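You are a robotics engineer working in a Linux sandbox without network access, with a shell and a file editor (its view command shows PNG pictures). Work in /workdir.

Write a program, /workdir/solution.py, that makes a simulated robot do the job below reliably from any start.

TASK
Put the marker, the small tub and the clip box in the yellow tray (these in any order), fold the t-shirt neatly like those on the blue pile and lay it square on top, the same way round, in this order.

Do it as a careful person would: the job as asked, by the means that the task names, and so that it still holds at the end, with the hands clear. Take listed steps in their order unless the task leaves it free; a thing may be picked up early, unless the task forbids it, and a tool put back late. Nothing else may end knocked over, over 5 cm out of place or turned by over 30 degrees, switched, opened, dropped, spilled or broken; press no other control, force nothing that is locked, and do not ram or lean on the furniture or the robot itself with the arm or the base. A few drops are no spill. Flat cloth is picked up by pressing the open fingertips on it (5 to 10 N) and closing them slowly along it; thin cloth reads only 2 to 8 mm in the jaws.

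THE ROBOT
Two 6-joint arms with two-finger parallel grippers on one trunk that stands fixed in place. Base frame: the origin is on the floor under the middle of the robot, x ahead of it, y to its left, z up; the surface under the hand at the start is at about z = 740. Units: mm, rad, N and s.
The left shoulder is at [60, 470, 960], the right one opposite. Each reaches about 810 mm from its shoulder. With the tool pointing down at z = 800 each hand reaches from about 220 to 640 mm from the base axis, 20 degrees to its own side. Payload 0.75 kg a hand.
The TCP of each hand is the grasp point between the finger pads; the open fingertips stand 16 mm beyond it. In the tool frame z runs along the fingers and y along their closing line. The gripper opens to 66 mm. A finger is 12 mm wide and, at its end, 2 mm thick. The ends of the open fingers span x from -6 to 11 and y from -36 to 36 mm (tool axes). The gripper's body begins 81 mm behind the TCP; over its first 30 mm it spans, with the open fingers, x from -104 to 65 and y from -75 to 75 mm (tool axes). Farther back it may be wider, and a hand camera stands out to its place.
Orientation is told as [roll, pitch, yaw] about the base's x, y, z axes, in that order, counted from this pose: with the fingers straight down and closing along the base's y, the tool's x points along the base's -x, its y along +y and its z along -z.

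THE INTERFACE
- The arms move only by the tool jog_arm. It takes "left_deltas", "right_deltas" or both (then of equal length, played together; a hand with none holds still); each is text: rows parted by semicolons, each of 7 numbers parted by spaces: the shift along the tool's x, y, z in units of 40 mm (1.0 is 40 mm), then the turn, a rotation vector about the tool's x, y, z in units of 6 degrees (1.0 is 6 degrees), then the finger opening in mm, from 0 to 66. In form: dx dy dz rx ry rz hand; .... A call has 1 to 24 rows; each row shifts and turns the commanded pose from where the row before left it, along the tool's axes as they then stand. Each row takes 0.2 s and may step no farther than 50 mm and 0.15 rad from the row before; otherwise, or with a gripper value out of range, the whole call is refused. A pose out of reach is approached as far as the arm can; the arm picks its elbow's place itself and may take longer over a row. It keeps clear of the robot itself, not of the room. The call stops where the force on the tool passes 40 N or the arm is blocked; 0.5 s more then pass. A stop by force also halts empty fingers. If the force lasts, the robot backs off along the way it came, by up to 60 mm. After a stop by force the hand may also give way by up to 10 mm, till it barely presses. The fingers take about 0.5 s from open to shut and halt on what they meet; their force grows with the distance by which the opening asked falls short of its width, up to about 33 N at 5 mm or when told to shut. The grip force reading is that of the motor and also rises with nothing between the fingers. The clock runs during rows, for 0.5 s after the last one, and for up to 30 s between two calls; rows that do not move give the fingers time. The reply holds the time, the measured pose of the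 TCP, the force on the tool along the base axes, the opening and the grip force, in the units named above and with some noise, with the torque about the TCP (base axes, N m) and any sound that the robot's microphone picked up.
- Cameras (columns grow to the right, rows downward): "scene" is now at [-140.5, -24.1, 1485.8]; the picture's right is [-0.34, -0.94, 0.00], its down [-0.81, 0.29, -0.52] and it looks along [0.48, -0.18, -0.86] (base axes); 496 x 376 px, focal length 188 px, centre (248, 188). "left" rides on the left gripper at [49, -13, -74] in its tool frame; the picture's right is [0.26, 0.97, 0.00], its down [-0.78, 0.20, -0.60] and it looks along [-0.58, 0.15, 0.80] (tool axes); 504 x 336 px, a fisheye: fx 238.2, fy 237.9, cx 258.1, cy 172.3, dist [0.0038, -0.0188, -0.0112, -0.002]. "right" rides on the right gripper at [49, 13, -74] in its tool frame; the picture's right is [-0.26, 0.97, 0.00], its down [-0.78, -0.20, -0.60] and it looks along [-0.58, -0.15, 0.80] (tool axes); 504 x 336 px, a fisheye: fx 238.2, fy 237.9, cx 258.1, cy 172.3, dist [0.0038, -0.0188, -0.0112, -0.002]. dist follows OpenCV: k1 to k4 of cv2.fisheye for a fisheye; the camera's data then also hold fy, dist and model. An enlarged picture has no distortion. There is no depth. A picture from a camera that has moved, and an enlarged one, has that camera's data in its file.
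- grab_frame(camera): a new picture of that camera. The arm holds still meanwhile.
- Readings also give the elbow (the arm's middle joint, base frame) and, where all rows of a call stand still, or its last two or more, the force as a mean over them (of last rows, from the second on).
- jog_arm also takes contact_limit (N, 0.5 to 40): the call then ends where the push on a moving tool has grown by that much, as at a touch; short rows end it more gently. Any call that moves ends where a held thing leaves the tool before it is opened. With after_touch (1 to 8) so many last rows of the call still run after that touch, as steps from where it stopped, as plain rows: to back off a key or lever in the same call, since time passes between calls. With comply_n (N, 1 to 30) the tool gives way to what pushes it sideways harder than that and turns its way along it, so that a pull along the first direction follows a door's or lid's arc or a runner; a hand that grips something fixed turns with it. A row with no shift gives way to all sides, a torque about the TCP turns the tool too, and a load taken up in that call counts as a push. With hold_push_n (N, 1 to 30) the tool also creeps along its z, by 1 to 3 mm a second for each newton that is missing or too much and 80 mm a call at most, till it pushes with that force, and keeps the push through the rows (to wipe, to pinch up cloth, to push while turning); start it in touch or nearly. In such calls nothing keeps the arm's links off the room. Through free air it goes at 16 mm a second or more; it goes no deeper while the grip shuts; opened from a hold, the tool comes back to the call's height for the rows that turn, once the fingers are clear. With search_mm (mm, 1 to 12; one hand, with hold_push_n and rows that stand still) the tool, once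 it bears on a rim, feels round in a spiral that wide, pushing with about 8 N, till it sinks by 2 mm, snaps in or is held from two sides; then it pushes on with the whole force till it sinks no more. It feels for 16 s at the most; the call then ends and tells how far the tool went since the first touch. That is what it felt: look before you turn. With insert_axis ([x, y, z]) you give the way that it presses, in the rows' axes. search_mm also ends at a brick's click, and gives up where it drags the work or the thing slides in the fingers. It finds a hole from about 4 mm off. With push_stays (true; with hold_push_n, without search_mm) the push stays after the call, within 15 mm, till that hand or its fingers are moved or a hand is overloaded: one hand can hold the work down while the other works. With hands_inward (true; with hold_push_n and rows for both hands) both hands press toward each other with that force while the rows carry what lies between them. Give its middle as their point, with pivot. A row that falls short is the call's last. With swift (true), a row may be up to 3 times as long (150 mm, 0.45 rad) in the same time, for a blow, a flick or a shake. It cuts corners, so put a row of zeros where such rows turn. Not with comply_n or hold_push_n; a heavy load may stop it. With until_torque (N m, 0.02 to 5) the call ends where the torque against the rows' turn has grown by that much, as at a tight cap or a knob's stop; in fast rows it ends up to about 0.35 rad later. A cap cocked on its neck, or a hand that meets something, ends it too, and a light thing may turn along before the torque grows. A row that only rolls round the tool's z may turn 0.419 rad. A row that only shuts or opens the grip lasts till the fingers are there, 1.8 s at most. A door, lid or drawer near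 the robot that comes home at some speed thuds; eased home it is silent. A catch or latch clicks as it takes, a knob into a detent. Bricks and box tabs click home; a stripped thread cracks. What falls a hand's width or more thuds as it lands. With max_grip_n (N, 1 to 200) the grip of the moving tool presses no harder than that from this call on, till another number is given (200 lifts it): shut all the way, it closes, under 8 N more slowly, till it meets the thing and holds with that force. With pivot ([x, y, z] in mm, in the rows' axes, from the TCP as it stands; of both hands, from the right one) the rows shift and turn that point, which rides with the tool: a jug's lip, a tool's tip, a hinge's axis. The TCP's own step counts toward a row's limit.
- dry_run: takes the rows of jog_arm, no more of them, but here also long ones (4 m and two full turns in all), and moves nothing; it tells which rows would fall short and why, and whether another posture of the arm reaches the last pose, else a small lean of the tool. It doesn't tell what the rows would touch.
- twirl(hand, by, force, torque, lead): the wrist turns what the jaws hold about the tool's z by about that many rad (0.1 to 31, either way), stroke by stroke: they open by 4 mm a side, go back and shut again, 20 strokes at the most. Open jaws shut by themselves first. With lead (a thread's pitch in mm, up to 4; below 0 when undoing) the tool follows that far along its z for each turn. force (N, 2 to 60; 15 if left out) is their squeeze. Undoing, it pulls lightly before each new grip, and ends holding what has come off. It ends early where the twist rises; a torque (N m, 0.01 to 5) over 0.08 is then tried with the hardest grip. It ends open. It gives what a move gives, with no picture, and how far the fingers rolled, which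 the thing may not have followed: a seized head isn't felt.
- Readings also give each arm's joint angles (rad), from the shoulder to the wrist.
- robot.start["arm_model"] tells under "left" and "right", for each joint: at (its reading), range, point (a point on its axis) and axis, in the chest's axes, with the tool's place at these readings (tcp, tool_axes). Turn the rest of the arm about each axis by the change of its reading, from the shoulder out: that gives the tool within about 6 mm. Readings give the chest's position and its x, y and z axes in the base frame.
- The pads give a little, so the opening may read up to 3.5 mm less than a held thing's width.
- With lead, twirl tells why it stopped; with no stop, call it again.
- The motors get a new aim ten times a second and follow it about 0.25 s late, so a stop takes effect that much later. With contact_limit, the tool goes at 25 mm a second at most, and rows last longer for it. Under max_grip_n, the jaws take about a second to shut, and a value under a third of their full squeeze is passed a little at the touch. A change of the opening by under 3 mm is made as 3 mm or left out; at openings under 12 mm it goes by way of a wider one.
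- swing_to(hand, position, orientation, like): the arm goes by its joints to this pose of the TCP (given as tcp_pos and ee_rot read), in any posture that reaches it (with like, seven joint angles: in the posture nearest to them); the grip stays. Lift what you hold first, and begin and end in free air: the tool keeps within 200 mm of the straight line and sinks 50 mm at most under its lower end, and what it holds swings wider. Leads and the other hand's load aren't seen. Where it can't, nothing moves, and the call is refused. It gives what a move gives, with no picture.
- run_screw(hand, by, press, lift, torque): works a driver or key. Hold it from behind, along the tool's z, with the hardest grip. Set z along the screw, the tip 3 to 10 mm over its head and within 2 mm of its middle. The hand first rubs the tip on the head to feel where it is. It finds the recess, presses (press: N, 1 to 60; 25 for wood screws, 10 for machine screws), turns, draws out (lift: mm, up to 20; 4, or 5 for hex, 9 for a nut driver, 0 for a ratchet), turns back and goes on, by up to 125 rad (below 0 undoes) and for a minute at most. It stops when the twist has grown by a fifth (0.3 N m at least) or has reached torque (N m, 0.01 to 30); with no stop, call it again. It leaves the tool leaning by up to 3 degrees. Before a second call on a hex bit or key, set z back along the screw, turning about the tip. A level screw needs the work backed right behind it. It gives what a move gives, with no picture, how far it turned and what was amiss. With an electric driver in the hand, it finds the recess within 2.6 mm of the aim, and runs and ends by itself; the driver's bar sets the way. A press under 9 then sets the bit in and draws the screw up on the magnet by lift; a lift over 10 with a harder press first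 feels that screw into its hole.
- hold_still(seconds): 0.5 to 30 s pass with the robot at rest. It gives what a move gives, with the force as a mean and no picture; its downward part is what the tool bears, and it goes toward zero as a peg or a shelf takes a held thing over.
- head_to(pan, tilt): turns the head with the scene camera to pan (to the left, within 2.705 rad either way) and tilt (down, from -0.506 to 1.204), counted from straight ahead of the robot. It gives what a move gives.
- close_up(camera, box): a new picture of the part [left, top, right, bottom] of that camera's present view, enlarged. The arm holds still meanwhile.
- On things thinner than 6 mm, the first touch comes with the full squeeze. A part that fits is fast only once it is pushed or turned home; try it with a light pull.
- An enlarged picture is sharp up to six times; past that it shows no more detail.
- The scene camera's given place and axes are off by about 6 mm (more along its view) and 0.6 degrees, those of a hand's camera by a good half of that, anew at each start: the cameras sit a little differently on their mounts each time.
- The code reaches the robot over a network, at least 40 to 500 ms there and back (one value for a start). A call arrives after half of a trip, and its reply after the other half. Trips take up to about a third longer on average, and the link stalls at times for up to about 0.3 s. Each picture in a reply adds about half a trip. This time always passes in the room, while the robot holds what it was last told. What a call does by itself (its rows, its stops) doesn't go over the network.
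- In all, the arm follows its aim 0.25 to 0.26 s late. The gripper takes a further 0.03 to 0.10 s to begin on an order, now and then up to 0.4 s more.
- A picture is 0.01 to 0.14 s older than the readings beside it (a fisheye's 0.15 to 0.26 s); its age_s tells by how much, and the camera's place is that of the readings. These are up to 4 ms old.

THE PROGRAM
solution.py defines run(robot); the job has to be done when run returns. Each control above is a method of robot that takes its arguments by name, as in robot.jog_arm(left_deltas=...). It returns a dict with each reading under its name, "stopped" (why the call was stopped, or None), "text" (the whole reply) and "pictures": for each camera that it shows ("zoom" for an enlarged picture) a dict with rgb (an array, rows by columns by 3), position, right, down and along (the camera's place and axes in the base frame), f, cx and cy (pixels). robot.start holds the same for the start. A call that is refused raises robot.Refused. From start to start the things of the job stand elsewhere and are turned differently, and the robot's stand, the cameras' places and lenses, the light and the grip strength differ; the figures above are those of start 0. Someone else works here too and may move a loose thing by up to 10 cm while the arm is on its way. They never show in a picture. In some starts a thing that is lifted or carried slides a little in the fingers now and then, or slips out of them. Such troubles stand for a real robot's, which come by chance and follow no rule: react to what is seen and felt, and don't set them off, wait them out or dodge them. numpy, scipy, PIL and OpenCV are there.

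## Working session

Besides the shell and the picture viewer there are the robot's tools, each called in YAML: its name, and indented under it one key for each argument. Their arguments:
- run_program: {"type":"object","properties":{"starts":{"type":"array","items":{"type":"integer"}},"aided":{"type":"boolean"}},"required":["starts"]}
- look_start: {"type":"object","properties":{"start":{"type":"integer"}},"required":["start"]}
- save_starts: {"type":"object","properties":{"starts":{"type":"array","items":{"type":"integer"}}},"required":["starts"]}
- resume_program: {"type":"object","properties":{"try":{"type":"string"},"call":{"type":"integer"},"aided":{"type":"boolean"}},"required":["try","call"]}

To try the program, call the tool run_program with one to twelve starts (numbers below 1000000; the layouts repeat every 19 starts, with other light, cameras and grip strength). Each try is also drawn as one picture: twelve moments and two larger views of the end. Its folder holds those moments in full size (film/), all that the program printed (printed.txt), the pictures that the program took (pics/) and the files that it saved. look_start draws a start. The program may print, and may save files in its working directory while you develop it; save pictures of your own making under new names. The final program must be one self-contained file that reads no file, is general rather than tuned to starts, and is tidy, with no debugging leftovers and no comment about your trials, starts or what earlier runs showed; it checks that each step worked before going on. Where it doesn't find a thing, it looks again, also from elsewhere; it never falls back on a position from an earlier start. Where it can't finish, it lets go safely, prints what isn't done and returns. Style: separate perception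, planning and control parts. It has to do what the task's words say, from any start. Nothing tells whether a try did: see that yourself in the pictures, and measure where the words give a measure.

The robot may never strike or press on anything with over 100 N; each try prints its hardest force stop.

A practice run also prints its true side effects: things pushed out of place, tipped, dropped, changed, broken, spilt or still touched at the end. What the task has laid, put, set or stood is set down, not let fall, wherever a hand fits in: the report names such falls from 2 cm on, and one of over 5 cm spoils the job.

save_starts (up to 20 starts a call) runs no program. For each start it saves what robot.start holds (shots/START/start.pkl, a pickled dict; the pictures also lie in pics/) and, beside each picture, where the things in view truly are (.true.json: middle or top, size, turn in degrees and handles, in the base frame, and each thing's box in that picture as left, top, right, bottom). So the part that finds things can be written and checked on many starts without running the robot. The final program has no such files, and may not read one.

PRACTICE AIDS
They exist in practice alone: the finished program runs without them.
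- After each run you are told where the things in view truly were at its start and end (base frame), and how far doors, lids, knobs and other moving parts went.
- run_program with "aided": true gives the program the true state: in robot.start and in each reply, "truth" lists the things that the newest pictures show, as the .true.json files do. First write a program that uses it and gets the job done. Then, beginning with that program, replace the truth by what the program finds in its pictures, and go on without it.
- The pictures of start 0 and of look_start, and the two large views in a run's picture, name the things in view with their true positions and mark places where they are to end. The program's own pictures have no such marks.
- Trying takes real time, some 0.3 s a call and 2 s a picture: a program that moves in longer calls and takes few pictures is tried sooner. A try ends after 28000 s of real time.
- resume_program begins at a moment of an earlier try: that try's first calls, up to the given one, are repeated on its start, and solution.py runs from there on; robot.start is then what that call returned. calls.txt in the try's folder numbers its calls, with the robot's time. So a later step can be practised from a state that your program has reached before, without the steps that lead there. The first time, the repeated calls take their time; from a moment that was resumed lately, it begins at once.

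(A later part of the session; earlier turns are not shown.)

```bash
cd /workdir && cat p/e_steps.py
```

```text
# ---------------------------------------------------------------- control: the tray and the small things

class Tidying:
    """Fills the tray, and slides it out of the shirt's way and back."""

    def __init__(self, body):
        self.body = body
        self.home = None

    def find(self, kind, near=(520, 180), radius=450):
        """Looks with the scene camera, then with the hands out of its way, then with the left hand's camera."""
        body = self.body
        frame = locate(kind, body.look(near, radius))
        if frame:
            return frame
        body.shift([LEFT], vec(0, 0, max(TABLE + 150 - body.tip(LEFT)[2], 0)))
        body.park(aside=[LEFT])
        for xy in ((480, 200), (700, 380), (650, -50)):
            frame = frame or locate(kind, body.look(xy, 400))
        for xy in ((420, 250), (600, 300), (600, 100), (420, 50)):
            if not frame:
                body.move({LEFT: [(at(xy, 260), -30, UPRIGHT)]}, speed=400)
                frame = locate(kind, body.look_from(LEFT))
        if not frame:
            raise Failure(f'the {kind.name} is not to be seen')
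        return frame

    def hover(self, item, frame, others):
        """Follows the thing from above until it has lain still for two looks; gives the grasp."""
        body, still = self.body, 0
        grasp = plan_grasp(item, frame, others)
        body.travel({LEFT: [grasp.above(160)]}, 450, opening=item.opening)
        for _ in range(8):
            if not still:
                body.move({LEFT: [grasp.above(90)]})
            body.fingers([LEFT])
            seen = locate(item.kind, body.look_from(LEFT)) or self.find(item.kind)
            still = still + 1 if seen.near(frame, 4 if still else 12, 180 if item.kind is TUB else 8, 180) else 0
            if not still:
                grasp = plan_grasp(item, seen, others)
            else:
                grasp = replace(grasp, xy=grasp.xy + seen.origin - frame.origin)
            frame = seen
            if still == 2:
                break
        return grasp

    def holds(self, item):
        return abs(self.body.width(LEFT) - item.width) < 7

    def lower(self, grasp, over, height, speed):
        """Sets the hand right at the first height and lowers it to the second.  Tells whether nothing stopped it."""
        body = self.body
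        body.move({LEFT: [grasp.above(over)]}, speed=150)
        body.settle([LEFT])
        if not body.move({LEFT: [grasp.above(height)]}, speed=speed):
            return False
        tip, axes = body.pose(LEFT)
        if tip[2] - TABLE - abs(axes[2, 1]) * body.width(LEFT) / 2 > height + 3:
            body.settle([LEFT], tries=1)
        return True

    def put_in(self, item, frame, others):
        """One try; whether it worked shows at the next look."""
        body = self.body
        grasp = self.hover(item, frame, others)
        if self.lower(grasp, item.kind.heights[1] + 22, item.height, 100):
            body.fingers([LEFT], 0, rows=1, max_grip_n=15)
        height = body.tip(LEFT)[2] - TABLE
        if self.holds(item) and body.move({LEFT: [grasp.above(height + 80)]}, speed=150):
            goal = grasp
            with suppress(Failure):
                goal = plan_set_down(item, grasp, self.find(TRAY))
            if self.holds(item) and body.move({LEFT: [goal.above(height + 75)]}, speed=200) and self.holds(item):
                self.lower(goal, height + 42, height + TRAY_FLOOR - 2, 60)
        self.release()

    def release(self):
        body = self.body
        body.fingers([LEFT], min(body.width(LEFT) + 14, OPEN))
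        arm = body.arms[LEFT]
        body.move({LEFT: [(arm.tip - 25 * arm.axes[:, 2],), (at(arm.tip - 25 * arm.axes[:, 2], 140),)]})
        body.park()

    def fill(self):
        for rounds_left in range(7, -1, -1):
            camera = self.body.look((520, 180), 450)
            places = {kind: locate(kind, camera) or self.find(kind) for kind in (TRAY, TUB, BOX, MARKER)}
            outside = [item for item in ITEMS if not lies_in(places[TRAY], item.kind, places[item.kind])]
            if not outside:
                return
            if rounds_left:
                frame = places.pop(outside[0].kind)
                self.put_in(outside[0], frame, places.items())
        raise Failure(f'the {outside[0].kind.name} could not be put in the tray')

    def slide(self, goal):
        """Takes the tray by its left wall and slides it to the goal."""
        body = self.body
        for tries_left in range(4, -1, -1):
            tray = self.find(TRAY, self.find(TRAY).origin, 250)
            if tray.near(goal, 12, 5, 180):
                return
            if not tries_left:
                raise Failure('the tray does not go to its place')
            yaw = wrap(tray.angle - 45, 180) + 45
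            wall = Frame(tray.origin, yaw).moved(TRAY_HANDLE)
            body.travel({LEFT: [(at(wall.origin, 130), yaw, UPRIGHT)]}, 400, opening=36)
            body.move({LEFT: [(at(wall.origin, 55),)]})
            body.fingers([LEFT])
            handle = wall.place((wall_offset(body.look_from(LEFT), wall) - 2, 0))
            body.move({LEFT: [(at(handle, 50),)]})
            body.settle([LEFT])
            if body.move({LEFT: [(at(handle, 12),)]}, speed=100):
                body.fingers([LEFT], 0, rows=1, max_grip_n=200)
                if 1 < body.width(LEFT) < 7:
                    body.move({LEFT: [(at(goal.place(TRAY_HANDLE), 14), goal.angle)]}, speed=120)
                    body.settle([LEFT], within=5, tries=1)
            self.release()

    def clear_away(self):
        self.home = self.find(TRAY)
        self.slide(TRAY_ASIDE)

    def put_back(self):
        if not self.home:
            return
        way = np.linspace(TRAY_ASIDE.origin, self.home.origin, 30)
        if is_blue(TABLE_MAP.view([self.body.look((520, 180), 450)]))[tuple(TABLE_MAP.cell(way).T[::-1].astype(int))].sum() > 2:
            raise Failure('the t-shirt lies in its way')
        self.slide(self.home)


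# ---------------------------------------------------------------- control: the pile

class Pile:
    """Keeps track of the pile by the print on top of it, draws it between the hands and pushes it back."""

    def __init__(self, body):
        self.body = body
        self.home = self.frame = None
        self.print_height, self.from_print = PILE_HEIGHT - 5, ((0, PILE_LENGTH / 2), 0.0)

    def prints(self, cameras):
        return find_prints(TABLE_MAP, TABLE_MAP.view(cameras, TABLE + self.print_height))

    def candidates(self, cameras):
        frames = [frame.moved(*self.from_print) for frame in self.prints(cameras)]
        return [frame for frame in frames if abs(wrap(frame.angle)) < 60]

    def find(self, near=None):
        """The pile's frame, with its origin in the middle."""
        body = self.body
        body.park(aside=[RIGHT] if near is None or near[1] < -400 else [])
        found = [] if near is None else self.candidates([body.look(near, 320)])
        if not found:
            body.park(aside=HANDS)
            found = self.candidates(body.survey())
        if not found:
            raise Failure('the pile is not to be seen')
        self.frame = min(found, key=lambda frame: frame.origin[1])
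        self.home = self.home or self.frame
        return self.frame

    def covered_by(self, shirt, height):
        """From now on the pile is known by the print of the shirt that lies on it."""
        self.print_height, self.from_print = height, (shirt.local(self.frame.origin), self.frame.angle - shirt.angle)

    def footprint(self, margin):
        return np.all(abs(self.frame.local(TABLE_MAP.xy)) < vec(PILE_HALF, PILE_LENGTH / 2) + margin, -1)

    def fetch(self):
        self.find(self.frame.origin)
        for tries in range(5):
            if self.frame.near(PILE_BETWEEN, *((15, 4) if tries < 2 else (25, 8))):
                return
            if tries < 4:
                both = self.frame.near(PILE_BETWEEN, 70, 45)
                grips = {LEFT: (90, 110), RIGHT: (-60, -70)} if both else {RIGHT: (106, 45)}
                self.body.drag(*plan_drawing(self.frame, PILE_BETWEEN, grips), PILE_HEIGHT, 12)
                self.find(PILE_BETWEEN.origin)
        raise Failure('the pile does not come between the hands')

    def push(self, hand, path):
        body = self.body

        def pose(frame, back, height):
            return at(frame.place((back, 0)), height), frame.angle - 90, -28 * frame.axes[0]

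        askew = max(abs(tool_pose(hand, *pose(frame, 0, 12))[2, 1]) for frame in path)
        body.travel({hand: [pose(path[0], 50, 180)]}, 450, opening=OPEN if askew < 0.08 else 14)
        body.move({hand: [pose(path[0], 42, 45)]})
        body.settle([hand], within=4)
        if body.move({hand: [pose(path[0], 40, 12)]}, speed=100):
            body.settle([hand], tries=1)
            body.move({hand: [pose(frame, 0, 13) for frame in path]}, speed=110)
        arm = body.arms[hand]
        body.move({hand: [(arm.tip + vec(*path[-1].axes[0] * 30, 8),), (arm.tip + vec(*path[-1].axes[0] * 45, 180),)]})

    def put_back(self):
        if not self.home:
            return
        self.find(self.frame.origin)
        for _ in range(6):
            way = self.frame.local(self.home.origin)
            if way[0] > -15 or norm(way) < 25:
                break
            hand = LEFT if self.frame.origin[1] > -215 else RIGHT
            path, end = plan_push(self.frame, self.home, self.frame.origin[1] + 270 if hand == LEFT else 1000)
            self.push(hand, path)
            self.find(end.origin)
        if not self.frame.near(self.home, 40, 22):
            raise Failure('the pile is not back in its place')


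# ---------------------------------------------------------------- control: the shirt

class Folding:
    """Shakes the shirt out, folds it across and lays it on the pile."""

    def __init__(self, body, pile):
        self.body, self.pile = body, pile

    def see(self, height, angle=None):
        """The cloth, and the shirt's frame if it lies face up with its collar toward about that angle."""
        body = self.body
        body.park()
        rgb = TABLE_MAP.view([body.look((500, y), 420) for y in (-300, 250)], TABLE + height)
        cloth = Cloth(TABLE_MAP, rgb, self.pile.footprint(25))
        for shirt in find_prints(TABLE_MAP, rgb) if angle else []:
            if abs(wrap(shirt.angle - angle)) < 35:
                return cloth, Frame(shirt.origin, angle + wrap(shirt.angle - angle))
        return cloth, None

    def pinch(self, holds, enough, onward=None, clear=28, push=10):
        """Pinches the cloth up at the holds.  A hand that gets less than enough between its fingers tries again,
        by onward farther on.  Gives the holds as they were taken."""
        body, holds, hands = self.body, dict(holds), list(holds)
        body.approach(holds, 110)
        for tries_left, push in ((2, push), (1, 12), (0, 12)):
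            body.above({hand: holds[hand] for hand in hands}, clear)
            body.settle(hands)
            body.above({hand: holds[hand] for hand in hands}, 2, speed=100)
            pressing = dict(hold_push_n=push, insert_axis=body.down(hands))
            for _ in range(3):
                before = {hand: body.tip(hand)[2] for hand in hands}
                body.fingers(hands, rows=3, **pressing)
                if all(body.state[hand + '_force'][2] > 0.6 * push or before[hand] - body.tip(hand)[2] < 1.5 for hand in hands):
                    break
            body.fingers(hands, 0, max_grip_n=200, **pressing)
            hands = [hand for hand in hands if body.width(hand) < enough[hand]]
            if not hands or not tries_left:
                break
            body.fingers(hands, 64)
            body.shift(hands, vec(0, 0, clear), speed=80)
            body.resync(hands)
            for hand in hands:
                holds[hand] = replace(holds[hand], xy=holds[hand].xy + (onward or {}).get(hand, 0))
        body.shift(HANDS, vec(0, 0, LIFT), speed=80)
        body.resync(HANDS)
        self.check_hold()
        return holds

    def check_hold(self):
        if min(self.body.width(hand) for hand in HANDS) < 1.2:
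            raise Mishap('the t-shirt is not in both hands')

    def carry(self, paths, speed, exact=True):
        done = self.body.travel(paths, speed, exact=exact)
        self.check_hold()
        if not done:
            raise Mishap('the hands were stopped with the t-shirt')

    def let_go(self, opening, away=(0, 0)):
        """Draws the fingers out of the cloth lengthwise, so that they do not scoop it up."""
        body = self.body
        body.fingers(HANDS, opening)
        clear = {hand: arm.tip - 45 * arm.axes[:, 2] + vec(*away, 15) for hand, arm in body.arms.items()}
        body.move({hand: [(tip,), (tip + vec(*away, 85),)] for hand, tip in clear.items()}, speed=200)

    def put_down(self):
        """Draws whatever the hands still hold onto the table and lays it down there."""
        body = self.body
        for hand in HANDS:
            if body.width(hand) < 1.2:
                body.fingers([hand], 40)
                body.shift([hand], vec(0, 0, max(TABLE + 200 - body.tip(hand)[2], 0)))
        holding = [hand for hand in HANDS if body.arms[hand].opening == 0]
        if len(holding) == 1:
            body.park(hands=set(HANDS) - set(holding))
            side = SIDE[holding[0]]
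            body.move({holding[0]: [(at((450, 150 * side), 660), 0, UPRIGHT), (at((620, 200 * side), 420),),
                                    (at((560, 300 * side), 200),)]})
        if holding:
            middle = np.mean([body.tip(hand) for hand in holding], 0)
            body.shift(holding, vec(np.clip(middle[0], 450, 560) - middle[0], 0, 0))
            floor = 90 if self.pile.frame and self.pile.frame.origin[1] > -450 else 50
            body.shift(holding, vec(0, 0, TABLE + floor - min(body.tip(hand)[2] for hand in holding)), speed=150)
            body.fingers(holding, 40)
            body.shift(holding, vec(0, 0, 140))

    def shake_out(self):
        holds = self.pinch(plan_shaking_holds(self.see(4)[0]), {LEFT: 1.5, RIGHT: 1.5}, clear=35)
        for paths, speed in zip(plan_shaking(holds), (320, 240, 240)):
            self.carry(paths, speed, exact=False)
        self.let_go(40, (-8, 0))

    def smooth(self):
        """Draws the wrinkles out of the open shirt; gives its frame."""
        for tries_left in (2, 1, 0):
            cloth, shirt = self.see(4, 100)
            if not shirt:
                break
            hem = cloth.lower_edge(shirt)
            shorter_side = min(SMOOTHING_LINES, key=hem)
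            lack = SHIRT_LENGTH - hem(shorter_side)
            if -25 < lack < (SMOOTH if tries_left else 70):
                return shirt
            if not tries_left or not 0 < lack < 130:
                break
            self.body.drag(*plan_smoothing(shirt, hem, shorter_side), 4, 8)
        raise Mishap('the t-shirt does not lie open and smooth')

    def fold_across(self, shirt):
        turn, draw = plan_cross_fold(shirt, self.pinch(plan_cross_holds(shirt), {LEFT: 2.8, RIGHT: 2.8}))
        self.carry(turn, 220)
        self.body.fingers(HANDS)
        self.carry(draw, 170)
        self.let_go(22)
        self.see_folded()

    def see_folded(self):
        """The frame of the cross-folded shirt and the line of its fold."""
        cloth, shirt = self.see(8, 180)
        if shirt:
            fold = cloth.lower_edge(shirt)
            if abs(fold(0) - PILE_LENGTH) < 50:
                return shirt, fold
        raise Mishap('the t-shirt is not folded across')

    def lay_on_pile(self):
        body, pile = self.body, self.pile
        shirt, fold = self.see_folded()
        holds = self.pinch(plan_side_holds(shirt, fold), {LEFT: 2.6, RIGHT: 4.4}, {RIGHT: 18 * shirt.axes[1]}, push=12)
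        self.carry(plan_laying(shirt, fold, holds, pile.frame)[0], 200)
        body.fingers(HANDS, rows=3)
        left, right = (body.tip(hand) for hand in HANDS)
        skew = hanging_skew(body.look(left - (0, 0, 170), 280), left, right)
        _, turn, *laying = plan_laying(shirt, fold, holds, pile.frame, skew)
        self.carry(turn, 200)
        body.fingers(HANDS, rows=3)
        for leg in laying:
            self.carry(leg, 155)
        self.let_go(22, 10 * pile.frame.axes[0])
        body.park()
        height = PILE_HEIGHT + 20
        rgb = TABLE_MAP.view([body.look(at(pile.frame.origin, height), 320)], TABLE + height)
        for laid in find_prints(TABLE_MAP, rgb):
            pile.covered_by(laid, height)
            if pile.frame.near(laid.moved((0, PILE_LENGTH / 2)), 30, 10):
                return
        raise Failure('the t-shirt does not lie square on the pile')

    def run(self):
        for tries_left in (2, 1, 0):
            try:
                self.shake_out()
                self.fold_across(self.smooth())
                break
            except Mishap:
                if not tries_left:
                    raise
                self.put_down()
        self.pile.fetch()
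        self.lay_on_pile()


# ---------------------------------------------------------------- control: the job

def run(robot):
    body = Body(robot)
    tidying, pile = Tidying(body), Pile(body)
    folding = Folding(body, pile)

    def attempt(what, *steps):
        try:
            for step in steps:
                step()
            return True
        except (Failure, robot.Refused) as trouble:
            print(f'Not done: {what} ({trouble}).')
            with suppress(Failure, robot.Refused):
                folding.put_down()
                body.park()
            return False

    if attempt('the three things are not all in the tray, and the t-shirt is not folded', body.calibrate, tidying.fill):
        attempt('the t-shirt is not folded neatly on the pile', pile.find, tidying.clear_away, folding.run)
        attempt('the pile is not where it stood', pile.put_back)
        attempt('the filled tray is not where it stood', tidying.put_back, tidying.fill)
```

run_program:
  starts: [67,68,69,70,71,72,73,74,75,76,77,78]
  aided: true

```text
start 67: the program ran to its end; ended at 207 s after 202 calls; force stops 2, the hardest at 40 N; side effects: work tee on the floor; picture: runs/031_start67/film.png
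truly, at the start (base frame, mm): marker middle [663.0, 112.0, 750.0], turned -53.0 degrees; yellow tray top [344.0, 156.0, 744.0], turned -89.0 degrees; small tub middle [493.0, 211.0, 763.0], turned -82.0 degrees; clip box middle [498.0, 63.0, 754.0], turned -114.0 degrees; work t-shirt middle [543.0, -171.0, 757.0], its own corners (two of the hem, then the upper outer ends) [[769.0, -450.0, 742.0], [291.0, -436.0, 742.0], [457.0, 14.0, 743.0], [637.0, -1.0, 741.0]], the middle of its top edge [566.0, -48.0, 776.0], 49% lying open; yellow tray middle [344.0, 156.0, 755.0], turned -89.0 degrees
truly, at the end (base frame, mm): marker middle [387.0, 167.0, 754.0], turned -91.0 degrees; yellow tray top [349.0, 162.0, 744.0], turned -89.0 degrees; small tub middle [316.0, 218.0, 767.0], turned -108.0 degrees; clip box middle [331.0, 113.0, 758.0], turned -90.0 degrees; work t-shirt middle [183.0, -463.0, 26.0], its own corners (two of the hem, then the upper outer ends) [[236.0, -373.0, 15.0], [-42.0, -215.0, 52.0], [179.0, -478.0, 1.0], [257.0, -522.0, 1.0]], the middle of its top edge [251.0, -605.0, 2.0], 25% lying open; yellow tray middle [349.0, 162.0, 755.0], turned -89.0 degrees; folded blue t-shirt middle [612.0, -734.0, 769.0], turned -100.0 degrees; folded blue t-shirt middle [627.0, -732.0, 749.0], turned -103.0 degrees
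Not done: the t-shirt is not folded neatly on the pile (the t-shirt is not to be seen).

start 68: the program ran to its end; ended at 322 s after 258 calls; force stops 0; side effects: tee pile was pushed out of place; picture: runs/031_start68/film.png
truly, at the start (base frame, mm): marker middle [648.0, 130.0, 750.0], turned -104.0 degrees; yellow tray top [355.0, 179.0, 744.0], turned -95.0 degrees; small tub middle [510.0, 251.0, 763.0], turned -66.0 degrees; clip box middle [512.0, 145.0, 754.0], turned -102.0 degrees; work t-shirt middle [543.0, -171.0, 757.0], its own corners (two of the hem, then the upper outer ends) [[769.0, -450.0, 742.0], [291.0, -436.0, 742.0], [457.0, 14.0, 743.0], [637.0, -1.0, 741.0]], the middle of its top edge [566.0, -48.0, 776.0], 49% lying open; yellow tray middle [355.0, 179.0, 755.0], turned -95.0 degrees
truly, at the end (base frame, mm): marker middle [391.0, 179.0, 754.0], turned -95.0 degrees; yellow tray top [353.0, 177.0, 744.0], turned -95.0 degrees; small tub middle [332.0, 229.0, 767.0], turned -81.0 degrees; clip box middle [326.0, 136.0, 758.0], turned -95.0 degrees; work t-shirt middle [587.0, -705.0, 790.0], its own corners (two of the hem, then the upper outer ends) [[716.0, -691.0, 781.0], [702.0, -769.0, 781.0], [652.0, -672.0, 780.0], [650.0, -751.0, 791.0]], the middle of its top edge [772.0, -751.0, 781.0], 31% lying open; yellow tray middle [353.0, 177.0, 755.0], turned -95.0 degrees; folded blue t-shirt middle [632.0, -646.0, 749.0], turned -93.0 degrees; folded blue t-shirt middle [613.0, -704.0, 769.0], turned -104.0 degrees

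start 69: the program ran to its end; ended at 398 s after 264 calls; force stops 0; side effects: none; picture: runs/031_start69/film.png
truly, at the start (base frame, mm): marker middle [583.0, 180.0, 750.0], turned -80.0 degrees; yellow tray top [341.0, 148.0, 744.0], turned -90.0 degrees; small tub middle [494.0, 215.0, 763.0], turned -68.0 degrees; clip box middle [510.0, 115.0, 754.0], turned -120.0 degrees; work t-shirt middle [543.0, -171.0, 757.0], its own corners (two of the hem, then the upper outer ends) [[769.0, -450.0, 742.0], [291.0, -436.0, 742.0], [457.0, 14.0, 743.0], [637.0, -1.0, 741.0]], the middle of its top edge [566.0, -48.0, 776.0], 49% lying open; yellow tray middle [341.0, 148.0, 755.0], turned -90.0 degrees
truly, at the end (base frame, mm): marker middle [371.0, 146.0, 754.0], turned -90.0 degrees; yellow tray top [333.0, 151.0, 744.0], turned -90.0 degrees; small tub middle [301.0, 205.0, 767.0], turned -89.0 degrees; clip box middle [309.0, 106.0, 758.0], turned -89.0 degrees; work t-shirt middle [605.0, -755.0, 789.0], its own corners (two of the hem, then the upper outer ends) [[729.0, -692.0, 785.0], [733.0, -782.0, 781.0], [666.0, -710.0, 780.0], [656.0, -803.0, 788.0]], the middle of its top edge [793.0, -718.0, 781.0], 31% lying open; yellow tray middle [333.0, 151.0, 755.0], turned -90.0 degrees; folded blue t-shirt middle [622.0, -744.0, 769.0], turned -84.0 degrees

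start 70: the program ran to its end; ended at 373 s after 260 calls; force stops 0; side effects: none; picture: runs/031_start70/film.png
truly, at the start (base frame, mm): marker middle [649.0, 169.0, 750.0], turned -111.0 degrees; yellow tray top [356.0, 181.0, 744.0], turned -93.0 degrees; small tub middle [513.0, 242.0, 763.0], turned -96.0 degrees; clip box middle [493.0, 75.0, 754.0], turned -129.0 degrees; work t-shirt middle [543.0, -171.0, 757.0], its own corners (two of the hem, then the upper outer ends) [[769.0, -449.0, 742.0], [292.0, -436.0, 742.0], [457.0, 14.0, 743.0], [637.0, 0.0, 741.0]], the middle of its top edge [566.0, -48.0, 776.0], 49% lying open; yellow tray middle [356.0, 181.0, 755.0], turned -93.0 degrees
truly, at the end (base frame, mm): marker middle [395.0, 175.0, 754.0], turned -92.0 degrees; yellow tray top [355.0, 178.0, 744.0], turned -93.0 degrees; small tub middle [332.0, 230.0, 767.0], turned -109.0 degrees; clip box middle [330.0, 132.0, 758.0], turned -93.0 degrees; work t-shirt middle [476.0, -741.0, 789.0], its own corners (two of the hem, then the upper outer ends) [[610.0, -677.0, 781.0], [590.0, -747.0, 781.0], [534.0, -694.0, 780.0], [525.0, -790.0, 789.0]], the middle of its top edge [661.0, -704.0, 781.0], 30% lying open; folded blue t-shirt middle [490.0, -729.0, 769.0], turned -83.0 degrees; folded blue t-shirt middle [504.0, -717.0, 749.0], turned -85.0 degrees; yellow tray middle [355.0, 178.0, 755.0], turned -93.0 degrees

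start 71: the program ran to its end; ended at 364 s after 264 calls; force stops 0; side effects: none; picture: runs/031_start71/film.png
truly, at the start (base frame, mm): marker middle [619.0, 189.0, 750.0], turned -68.0 degrees; yellow tray top [376.0, 238.0, 744.0], turned -91.0 degrees; small tub middle [513.0, 254.0, 763.0], turned -90.0 degrees; clip box middle [504.0, 75.0, 754.0], turned -117.0 degrees; work t-shirt middle [543.0, -171.0, 757.0], its own corners (two of the hem, then the upper outer ends) [[769.0, -449.0, 742.0], [292.0, -436.0, 742.0], [457.0, 14.0, 743.0], [637.0, 0.0, 741.0]], the middle of its top edge [566.0, -48.0, 776.0], 49% lying open; yellow tray middle [376.0, 238.0, 755.0], turned -91.0 degrees
truly, at the end (base frame, mm): marker middle [418.0, 230.0, 754.0], turned -91.0 degrees; yellow tray top [379.0, 236.0, 744.0], turned -91.0 degrees; small tub middle [355.0, 288.0, 767.0], turned -87.0 degrees; clip box middle [351.0, 192.0, 758.0], turned -92.0 degrees; work t-shirt middle [616.0, -740.0, 789.0], its own corners (two of the hem, then the upper outer ends) [[714.0, -647.0, 782.0], [743.0, -721.0, 781.0], [655.0, -675.0, 780.0], [692.0, -763.0, 789.0]], the middle of its top edge [790.0, -665.0, 781.0], 31% lying open; yellow tray middle [379.0, 236.0, 755.0], turned -91.0 degrees; folded blue t-shirt middle [625.0, -728.0, 769.0], turned -68.0 degrees
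Not done: the pile is not where it stood (the pile is not back in its place).

start 72: the program ran to its end; ended at 324 s after 265 calls; force stops 0; side effects: none; picture: runs/031_start72/film.png
truly, at the start (base frame, mm): marker middle [667.0, 120.0, 750.0], turned -59.0 degrees; yellow tray top [363.0, 238.0, 744.0], turned -92.0 degrees; small tub middle [506.0, 234.0, 763.0], turned -64.0 degrees; clip box middle [488.0, 55.0, 754.0], turned -92.0 degrees; work t-shirt middle [543.0, -171.0, 757.0], its own corners (two of the hem, then the upper outer ends) [[769.0, -450.0, 742.0], [291.0, -436.0, 742.0], [457.0, 14.0, 743.0], [637.0, -1.0, 741.0]], the middle of its top edge [566.0, -48.0, 776.0], 49% lying open; yellow tray middle [363.0, 238.0, 755.0], turned -92.0 degrees
truly, at the end (base frame, mm): marker middle [408.0, 242.0, 754.0], turned -96.0 degrees; yellow tray top [371.0, 239.0, 744.0], turned -93.0 degrees; small tub middle [344.0, 294.0, 767.0], turned -69.0 degrees; clip box middle [347.0, 201.0, 758.0], turned -93.0 degrees; work t-shirt middle [540.0, -727.0, 790.0], its own corners (two of the hem, then the upper outer ends) [[683.0, -740.0, 781.0], [656.0, -812.0, 781.0], [580.0, -697.0, 780.0], [581.0, -782.0, 785.0]], the middle of its top edge [711.0, -791.0, 781.0], 30% lying open; yellow tray middle [371.0, 239.0, 755.0], turned -93.0 degrees; folded blue t-shirt middle [565.0, -726.0, 769.0], turned -110.0 degrees; folded blue t-shirt middle [578.0, -721.0, 749.0], turned -113.0 degrees

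start 73: the program ran to its end; ended at 412 s after 255 calls; force stops 0; side effects: none; picture: runs/031_start73/film.png
truly, at the start (base frame, mm): marker middle [680.0, 152.0, 750.0], turned -58.0 degrees; yellow tray top [363.0, 206.0, 744.0], turned -96.0 degrees; small tub middle [499.0, 218.0, 763.0], turned -67.0 degrees; clip box middle [495.0, 97.0, 754.0], turned -104.0 degrees; work t-shirt middle [543.0, -171.0, 757.0], its own corners (two of the hem, then the upper outer ends) [[769.0, -450.0, 742.0], [291.0, -436.0, 742.0], [457.0, 14.0, 743.0], [637.0, -1.0, 741.0]], the middle of its top edge [566.0, -48.0, 776.0], 49% lying open; yellow tray middle [363.0, 206.0, 755.0], turned -96.0 degrees
truly, at the end (base frame, mm): marker middle [407.0, 204.0, 754.0], turned -99.0 degrees; yellow tray top [370.0, 204.0, 744.0], turned -96.0 degrees; small tub middle [350.0, 255.0, 767.0], turned -71.0 degrees; clip box middle [341.0, 163.0, 758.0], turned -97.0 degrees; work t-shirt middle [572.0, -737.0, 791.0], its own corners (two of the hem, then the upper outer ends) [[688.0, -627.0, 781.0], [663.0, -713.0, 783.0], [602.0, -675.0, 780.0], [656.0, -744.0, 789.0]], the middle of its top edge [757.0, -685.0, 781.0], 30% lying open; yellow tray middle [370.0, 204.0, 755.0], turned -96.0 degrees; folded blue t-shirt middle [590.0, -727.0, 769.0], turned -73.0 degrees; folded blue t-shirt middle [602.0, -718.0, 749.0], turned -76.0 degrees

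start 74: the program ran to its end; ended at 359 s after 259 calls; force stops 0; side effects: none; picture: runs/031_start74/film.png
truly, at the start (base frame, mm): marker middle [600.0, 191.0, 750.0], turned -98.0 degrees; yellow tray top [360.0, 189.0, 744.0], turned -93.0 degrees; small tub middle [500.0, 204.0, 763.0], turned -85.0 degrees; clip box middle [504.0, 103.0, 754.0], turned -138.0 degrees; work t-shirt middle [543.0, -171.0, 757.0], its own corners (two of the hem, then the upper outer ends) [[769.0, -450.0, 742.0], [291.0, -436.0, 742.0], [457.0, 14.0, 743.0], [637.0, -1.0, 741.0]], the middle of its top edge [566.0, -48.0, 776.0], 49% lying open; yellow tray middle [360.0, 189.0, 755.0], turned -93.0 degrees
truly, at the end (base frame, mm): marker middle [393.0, 186.0, 754.0], turned -94.0 degrees; yellow tray top [352.0, 192.0, 744.0], turned -94.0 degrees; small tub middle [330.0, 249.0, 767.0], turned -93.0 degrees; clip box middle [329.0, 146.0, 758.0], turned -94.0 degrees; work t-shirt middle [486.0, -702.0, 791.0], its own corners (two of the hem, then the upper outer ends) [[593.0, -647.0, 783.0], [615.0, -728.0, 781.0], [558.0, -654.0, 780.0], [545.0, -749.0, 789.0]], the middle of its top edge [678.0, -671.0, 781.0], 30% lying open; folded blue t-shirt middle [501.0, -695.0, 769.0], turned -84.0 degrees; folded blue t-shirt middle [515.0, -685.0, 749.0], turned -86.0 degrees; yellow tray middle [352.0, 192.0, 755.0], turned -94.0 degrees

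start 75: the program ran to its end; ended at 342 s after 258 calls; force stops 0; side effects: none; picture: runs/031_start75/film.png
truly, at the start (base frame, mm): marker middle [638.0, 176.0, 750.0], turned -93.0 degrees; yellow tray top [364.0, 160.0, 744.0], turned -82.0 degrees; small tub middle [515.0, 228.0, 763.0], turned -81.0 degrees; clip box middle [498.0, 129.0, 754.0], turned -105.0 degrees; work t-shirt middle [543.0, -171.0, 757.0], its own corners (two of the hem, then the upper outer ends) [[769.0, -449.0, 742.0], [292.0, -436.0, 742.0], [457.0, 14.0, 743.0], [637.0, 0.0, 741.0]], the middle of its top edge [566.0, -48.0, 776.0], 49% lying open; yellow tray middle [364.0, 160.0, 755.0], turned -82.0 degrees
truly, at the end (base frame, mm): marker middle [399.0, 164.0, 754.0], turned -83.0 degrees; yellow tray top [362.0, 159.0, 744.0], turned -82.0 degrees; small tub middle [330.0, 206.0, 767.0], turned -97.0 degrees; clip box middle [349.0, 111.0, 758.0], turned -83.0 degrees; work t-shirt middle [548.0, -729.0, 791.0], its own corners (two of the hem, then the upper outer ends) [[641.0, -709.0, 785.0], [668.0, -760.0, 781.0], [587.0, -675.0, 780.0], [605.0, -782.0, 792.0]], the middle of its top edge [724.0, -738.0, 781.0], 28% lying open; yellow tray middle [362.0, 159.0, 755.0], turned -82.0 degrees; folded blue t-shirt middle [574.0, -716.0, 769.0], turned -88.0 degrees; folded blue t-shirt middle [589.0, -712.0, 749.0], turned -90.0 degrees

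start 76: the program ran to its end; ended at 340 s after 281 calls; force stops 0; side effects: none; picture: runs/031_start76/film.png
truly, at the start (base frame, mm): marker middle [644.0, 165.0, 750.0], turned -50.0 degrees; yellow tray top [347.0, 167.0, 744.0], turned -89.0 degrees; small tub middle [491.0, 227.0, 763.0], turned -79.0 degrees; clip box middle [515.0, 84.0, 754.0], turned -105.0 degrees; work t-shirt middle [543.0, -171.0, 757.0], its own corners (two of the hem, then the upper outer ends) [[769.0, -450.0, 742.0], [291.0, -436.0, 742.0], [457.0, 14.0, 743.0], [637.0, -1.0, 741.0]], the middle of its top edge [566.0, -48.0, 776.0], 49% lying open; yellow tray middle [347.0, 167.0, 755.0], turned -89.0 degrees
truly, at the end (base frame, mm): marker middle [387.0, 165.0, 754.0], turned -90.0 degrees; yellow tray top [348.0, 169.0, 744.0], turned -89.0 degrees; small tub middle [322.0, 219.0, 767.0], turned -93.0 degrees; clip box middle [323.0, 122.0, 758.0], turned -89.0 degrees; work t-shirt middle [485.0, -744.0, 790.0], its own corners (two of the hem, then the upper outer ends) [[622.0, -715.0, 781.0], [610.0, -789.0, 780.0], [514.0, -703.0, 780.0], [541.0, -793.0, 787.0]], the middle of its top edge [678.0, -758.0, 781.0], 30% lying open; folded blue t-shirt middle [510.0, -737.0, 769.0], turned -94.0 degrees; yellow tray middle [348.0, 169.0, 755.0], turned -89.0 degrees; folded blue t-shirt middle [526.0, -737.0, 749.0], turned -96.0 degrees

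start 77: the program ran to its end; ended at 353 s after 294 calls; force stops 0; side effects: none; picture: runs/031_start77/film.png
truly, at the start (base frame, mm): marker middle [595.0, 174.0, 750.0], turned -111.0 degrees; yellow tray top [355.0, 155.0, 744.0], turned -85.0 degrees; small tub middle [504.0, 221.0, 763.0], turned -73.0 degrees; clip box middle [508.0, 70.0, 754.0], turned -90.0 degrees; work t-shirt middle [543.0, -171.0, 757.0], its own corners (two of the hem, then the upper outer ends) [[769.0, -450.0, 742.0], [291.0, -436.0, 742.0], [457.0, 14.0, 743.0], [637.0, -1.0, 741.0]], the middle of its top edge [566.0, -48.0, 776.0], 49% lying open; yellow tray middle [355.0, 155.0, 755.0], turned -85.0 degrees
truly, at the end (base frame, mm): marker middle [384.0, 158.0, 754.0], turned -87.0 degrees; yellow tray top [343.0, 157.0, 744.0], turned -86.0 degrees; small tub middle [312.0, 207.0, 767.0], turned -82.0 degrees; clip box middle [328.0, 112.0, 758.0], turned -84.0 degrees; work t-shirt middle [554.0, -750.0, 789.0], its own corners (two of the hem, then the upper outer ends) [[693.0, -682.0, 781.0], [700.0, -787.0, 781.0], [595.0, -715.0, 780.0], [639.0, -751.0, 781.0]], the middle of its top edge [733.0, -724.0, 781.0], 31% lying open; yellow tray middle [343.0, 157.0, 755.0], turned -86.0 degrees; folded blue t-shirt middle [566.0, -745.0, 769.0], turned -82.0 degrees; folded blue t-shirt middle [580.0, -733.0, 749.0], turned -84.0 degrees

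start 78: the program ran to its end; ended at 344 s after 255 calls; force stops 0; side effects: none; picture: runs/031_start78/film.png
truly, at the start (base frame, mm): marker middle [660.0, 171.0, 750.0], turned -77.0 degrees; yellow tray top [356.0, 161.0, 744.0], turned -94.0 degrees; small tub middle [513.0, 242.0, 763.0], turned -73.0 degrees; clip box middle [518.0, 136.0, 754.0], turned -93.0 degrees; work t-shirt middle [543.0, -171.0, 757.0], its own corners (two of the hem, then the upper outer ends) [[769.0, -449.0, 742.0], [292.0, -436.0, 742.0], [457.0, 14.0, 743.0], [637.0, 0.0, 741.0]], the middle of its top edge [566.0, -48.0, 776.0], 49% lying open; yellow tray middle [356.0, 161.0, 755.0], turned -94.0 degrees
truly, at the end (base frame, mm): marker middle [392.0, 163.0, 754.0], turned -97.0 degrees; yellow tray top [352.0, 163.0, 744.0], turned -94.0 degrees; small tub middle [328.0, 217.0, 767.0], turned -89.0 degrees; clip box middle [325.0, 118.0, 758.0], turned -94.0 degrees; work t-shirt middle [535.0, -730.0, 789.0], its own corners (two of the hem, then the upper outer ends) [[665.0, -670.0, 783.0], [646.0, -765.0, 782.0], [598.0, -689.0, 780.0], [608.0, -777.0, 789.0]], the middle of its top edge [727.0, -721.0, 781.0], 32% lying open; folded blue t-shirt middle [553.0, -724.0, 769.0], turned -90.0 degrees; yellow tray middle [352.0, 163.0, 755.0], turned -94.0 degrees; folded blue t-shirt middle [572.0, -718.0, 749.0], turned -92.0 degrees
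```

```bash
cd /workdir && cat tmp/fin.py; python3 tmp/fin.py 031; cat runs/031_start67/printed.txt | head -80
```

```text
import sys; sys.path.insert(0,'.')
from meas import *
# fin.py RUN [starts]
run=sys.argv[1]
ds=sorted(glob.glob(f'runs/{run}*'),key=lambda d:int(re.findall(r'start(\d+)',d)[0]))
if len(sys.argv)>2: ds=[d for d in ds if re.findall(r'start(\d+)',d)[0] in sys.argv[2].split(',')]
ims=[];lab=[]
for d in ds:
    s=re.findall(r'start(\d+)',d)[0]
    f=glob.glob(d+'/m*_final.pkl')
    if not f: continue
    c,T=cam(f[-1]); P=[t for t in T if t['name'].startswith('folded')]
    t=[t for t in T if t['name']=='work t-shirt'][0]
    if P:
        p=max(P,key=lambda t:t['centre'][2])
        if p['centre'][2]<760: print('only bottom')
    else:
        last=[x for x in sorted(glob.glob(d+'/m*_pile.pkl')) if x<f[-1]][-1]
        p=max([t for t in cam(last)[1] if t['name'].startswith('folded')],key=lambda t:t['centre'][2])
    fr=Frame(p['centre'][:2],p['yaw']+90); fr=Frame(fr.place((0,-186)),fr.angle)
    print(s,'top',t['top_z']-779,'corners',fr.local(t['corners']).round().tolist(),'own',fr.local(t['own_corners']).round().tolist())
    ims.append(box(framed(c,fr,792))); lab.append(s)
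print(t)
cv2.imwrite('tmp/b.png',sheet(ims,4,lab))
68 top 43.0 corners [[-140.0, 372.0], [-143.0, 39.0], [149.0, 43.0], [146.0, 375.0]] own [[46.0, 89.0], [-32.0, 84.0], [48.0, 156.0], [-29.0, 138.0]]
69 top 37.0 corners [[-152.0, 359.0], [-146.0, 28.0], [133.0, 30.0], [150.0, 365.0]] own [[45.0, 74.0], [-46.0, 80.0], [33.0, 139.0], [-58.0, 158.0]]
70 top 51.0 corners [[-149.0, 359.0], [-154.0, 36.0], [135.0, 27.0], [141.0, 360.0]] own [[39.0, 60.0], [-29.0, 89.0], [30.0, 138.0], [-64.0, 159.0]]
71 top 51.0 corners [[-136.0, 356.0], [-157.0, 37.0], [141.0, 20.0], [144.0, 355.0]] own [[42.0, 72.0], [-37.0, 74.0], [39.0, 137.0], [-56.0, 137.0]]
72 top 46.0 corners [[-147.0, 376.0], [-155.0, 51.0], [132.0, 38.0], [149.0, 358.0]] own [[28.0, 70.0], [-48.0, 70.0], [34.0, 181.0], [-46.0, 151.0]]
73 top 48.0 corners [[-141.0, 371.0], [-141.0, 31.0], [145.0, 39.0], [139.0, 363.0]] own [[70.0, 63.0], [-6.0, 111.0], [48.0, 158.0], [-32.0, 128.0]]
74 top 59.0 corners [[-138.0, 339.0], [-134.0, 22.0], [136.0, 21.0], [142.0, 370.0]] own [[41.0, 88.0], [-42.0, 76.0], [38.0, 123.0], [-55.0, 148.0]]
75 top 49.0 corners [[-139.0, 378.0], [-147.0, 37.0], [99.0, 26.0], [148.0, 362.0]] own [[12.0, 116.0], [-44.0, 92.0], [44.0, 170.0], [-62.0, 157.0]]
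76 top 40.0 corners [[-153.0, 373.0], [-138.0, 37.0], [121.0, 31.0], [150.0, 357.0]] own [[34.0, 75.0], [-41.0, 81.0], [38.0, 184.0], [-51.0, 149.0]]
77 top 36.0 corners [[-147.0, 368.0], [-158.0, 43.0], [166.0, 54.0], [145.0, 357.0]] own [[44.0, 52.0], [-61.0, 61.0], [26.0, 153.0], [-15.0, 114.0]]
78 top 40.0 corners [[-138.0, 373.0], [-151.0, 36.0], [150.0, 28.0], [145.0, 362.0]] own [[59.0, 75.0], [-37.0, 93.0], [39.0, 141.0], [-50.0, 132.0]]
{'name': 'work t-shirt', 'centre': [419.0, -194.0, 789.0], 'corners': [[213.0, -261.0, 815.0], [523.0, -394.0, 781.0], [638.0, -116.0, 794.0], [325.0, -1.0, 792.0]], 'top_z': 819.0, 'own_corners': [[562.0, -184.0, 783.0], [510.0, -267.0, 783.0], [493.0, -179.0, 780.0], [470.0, -265.0, 789.0]], 'lies_open': 0.31, 'neck': [600.0, -253.0, 781.0]}
Not done: the t-shirt is not folded neatly on the pile (the t-shirt is not to be seen).
```

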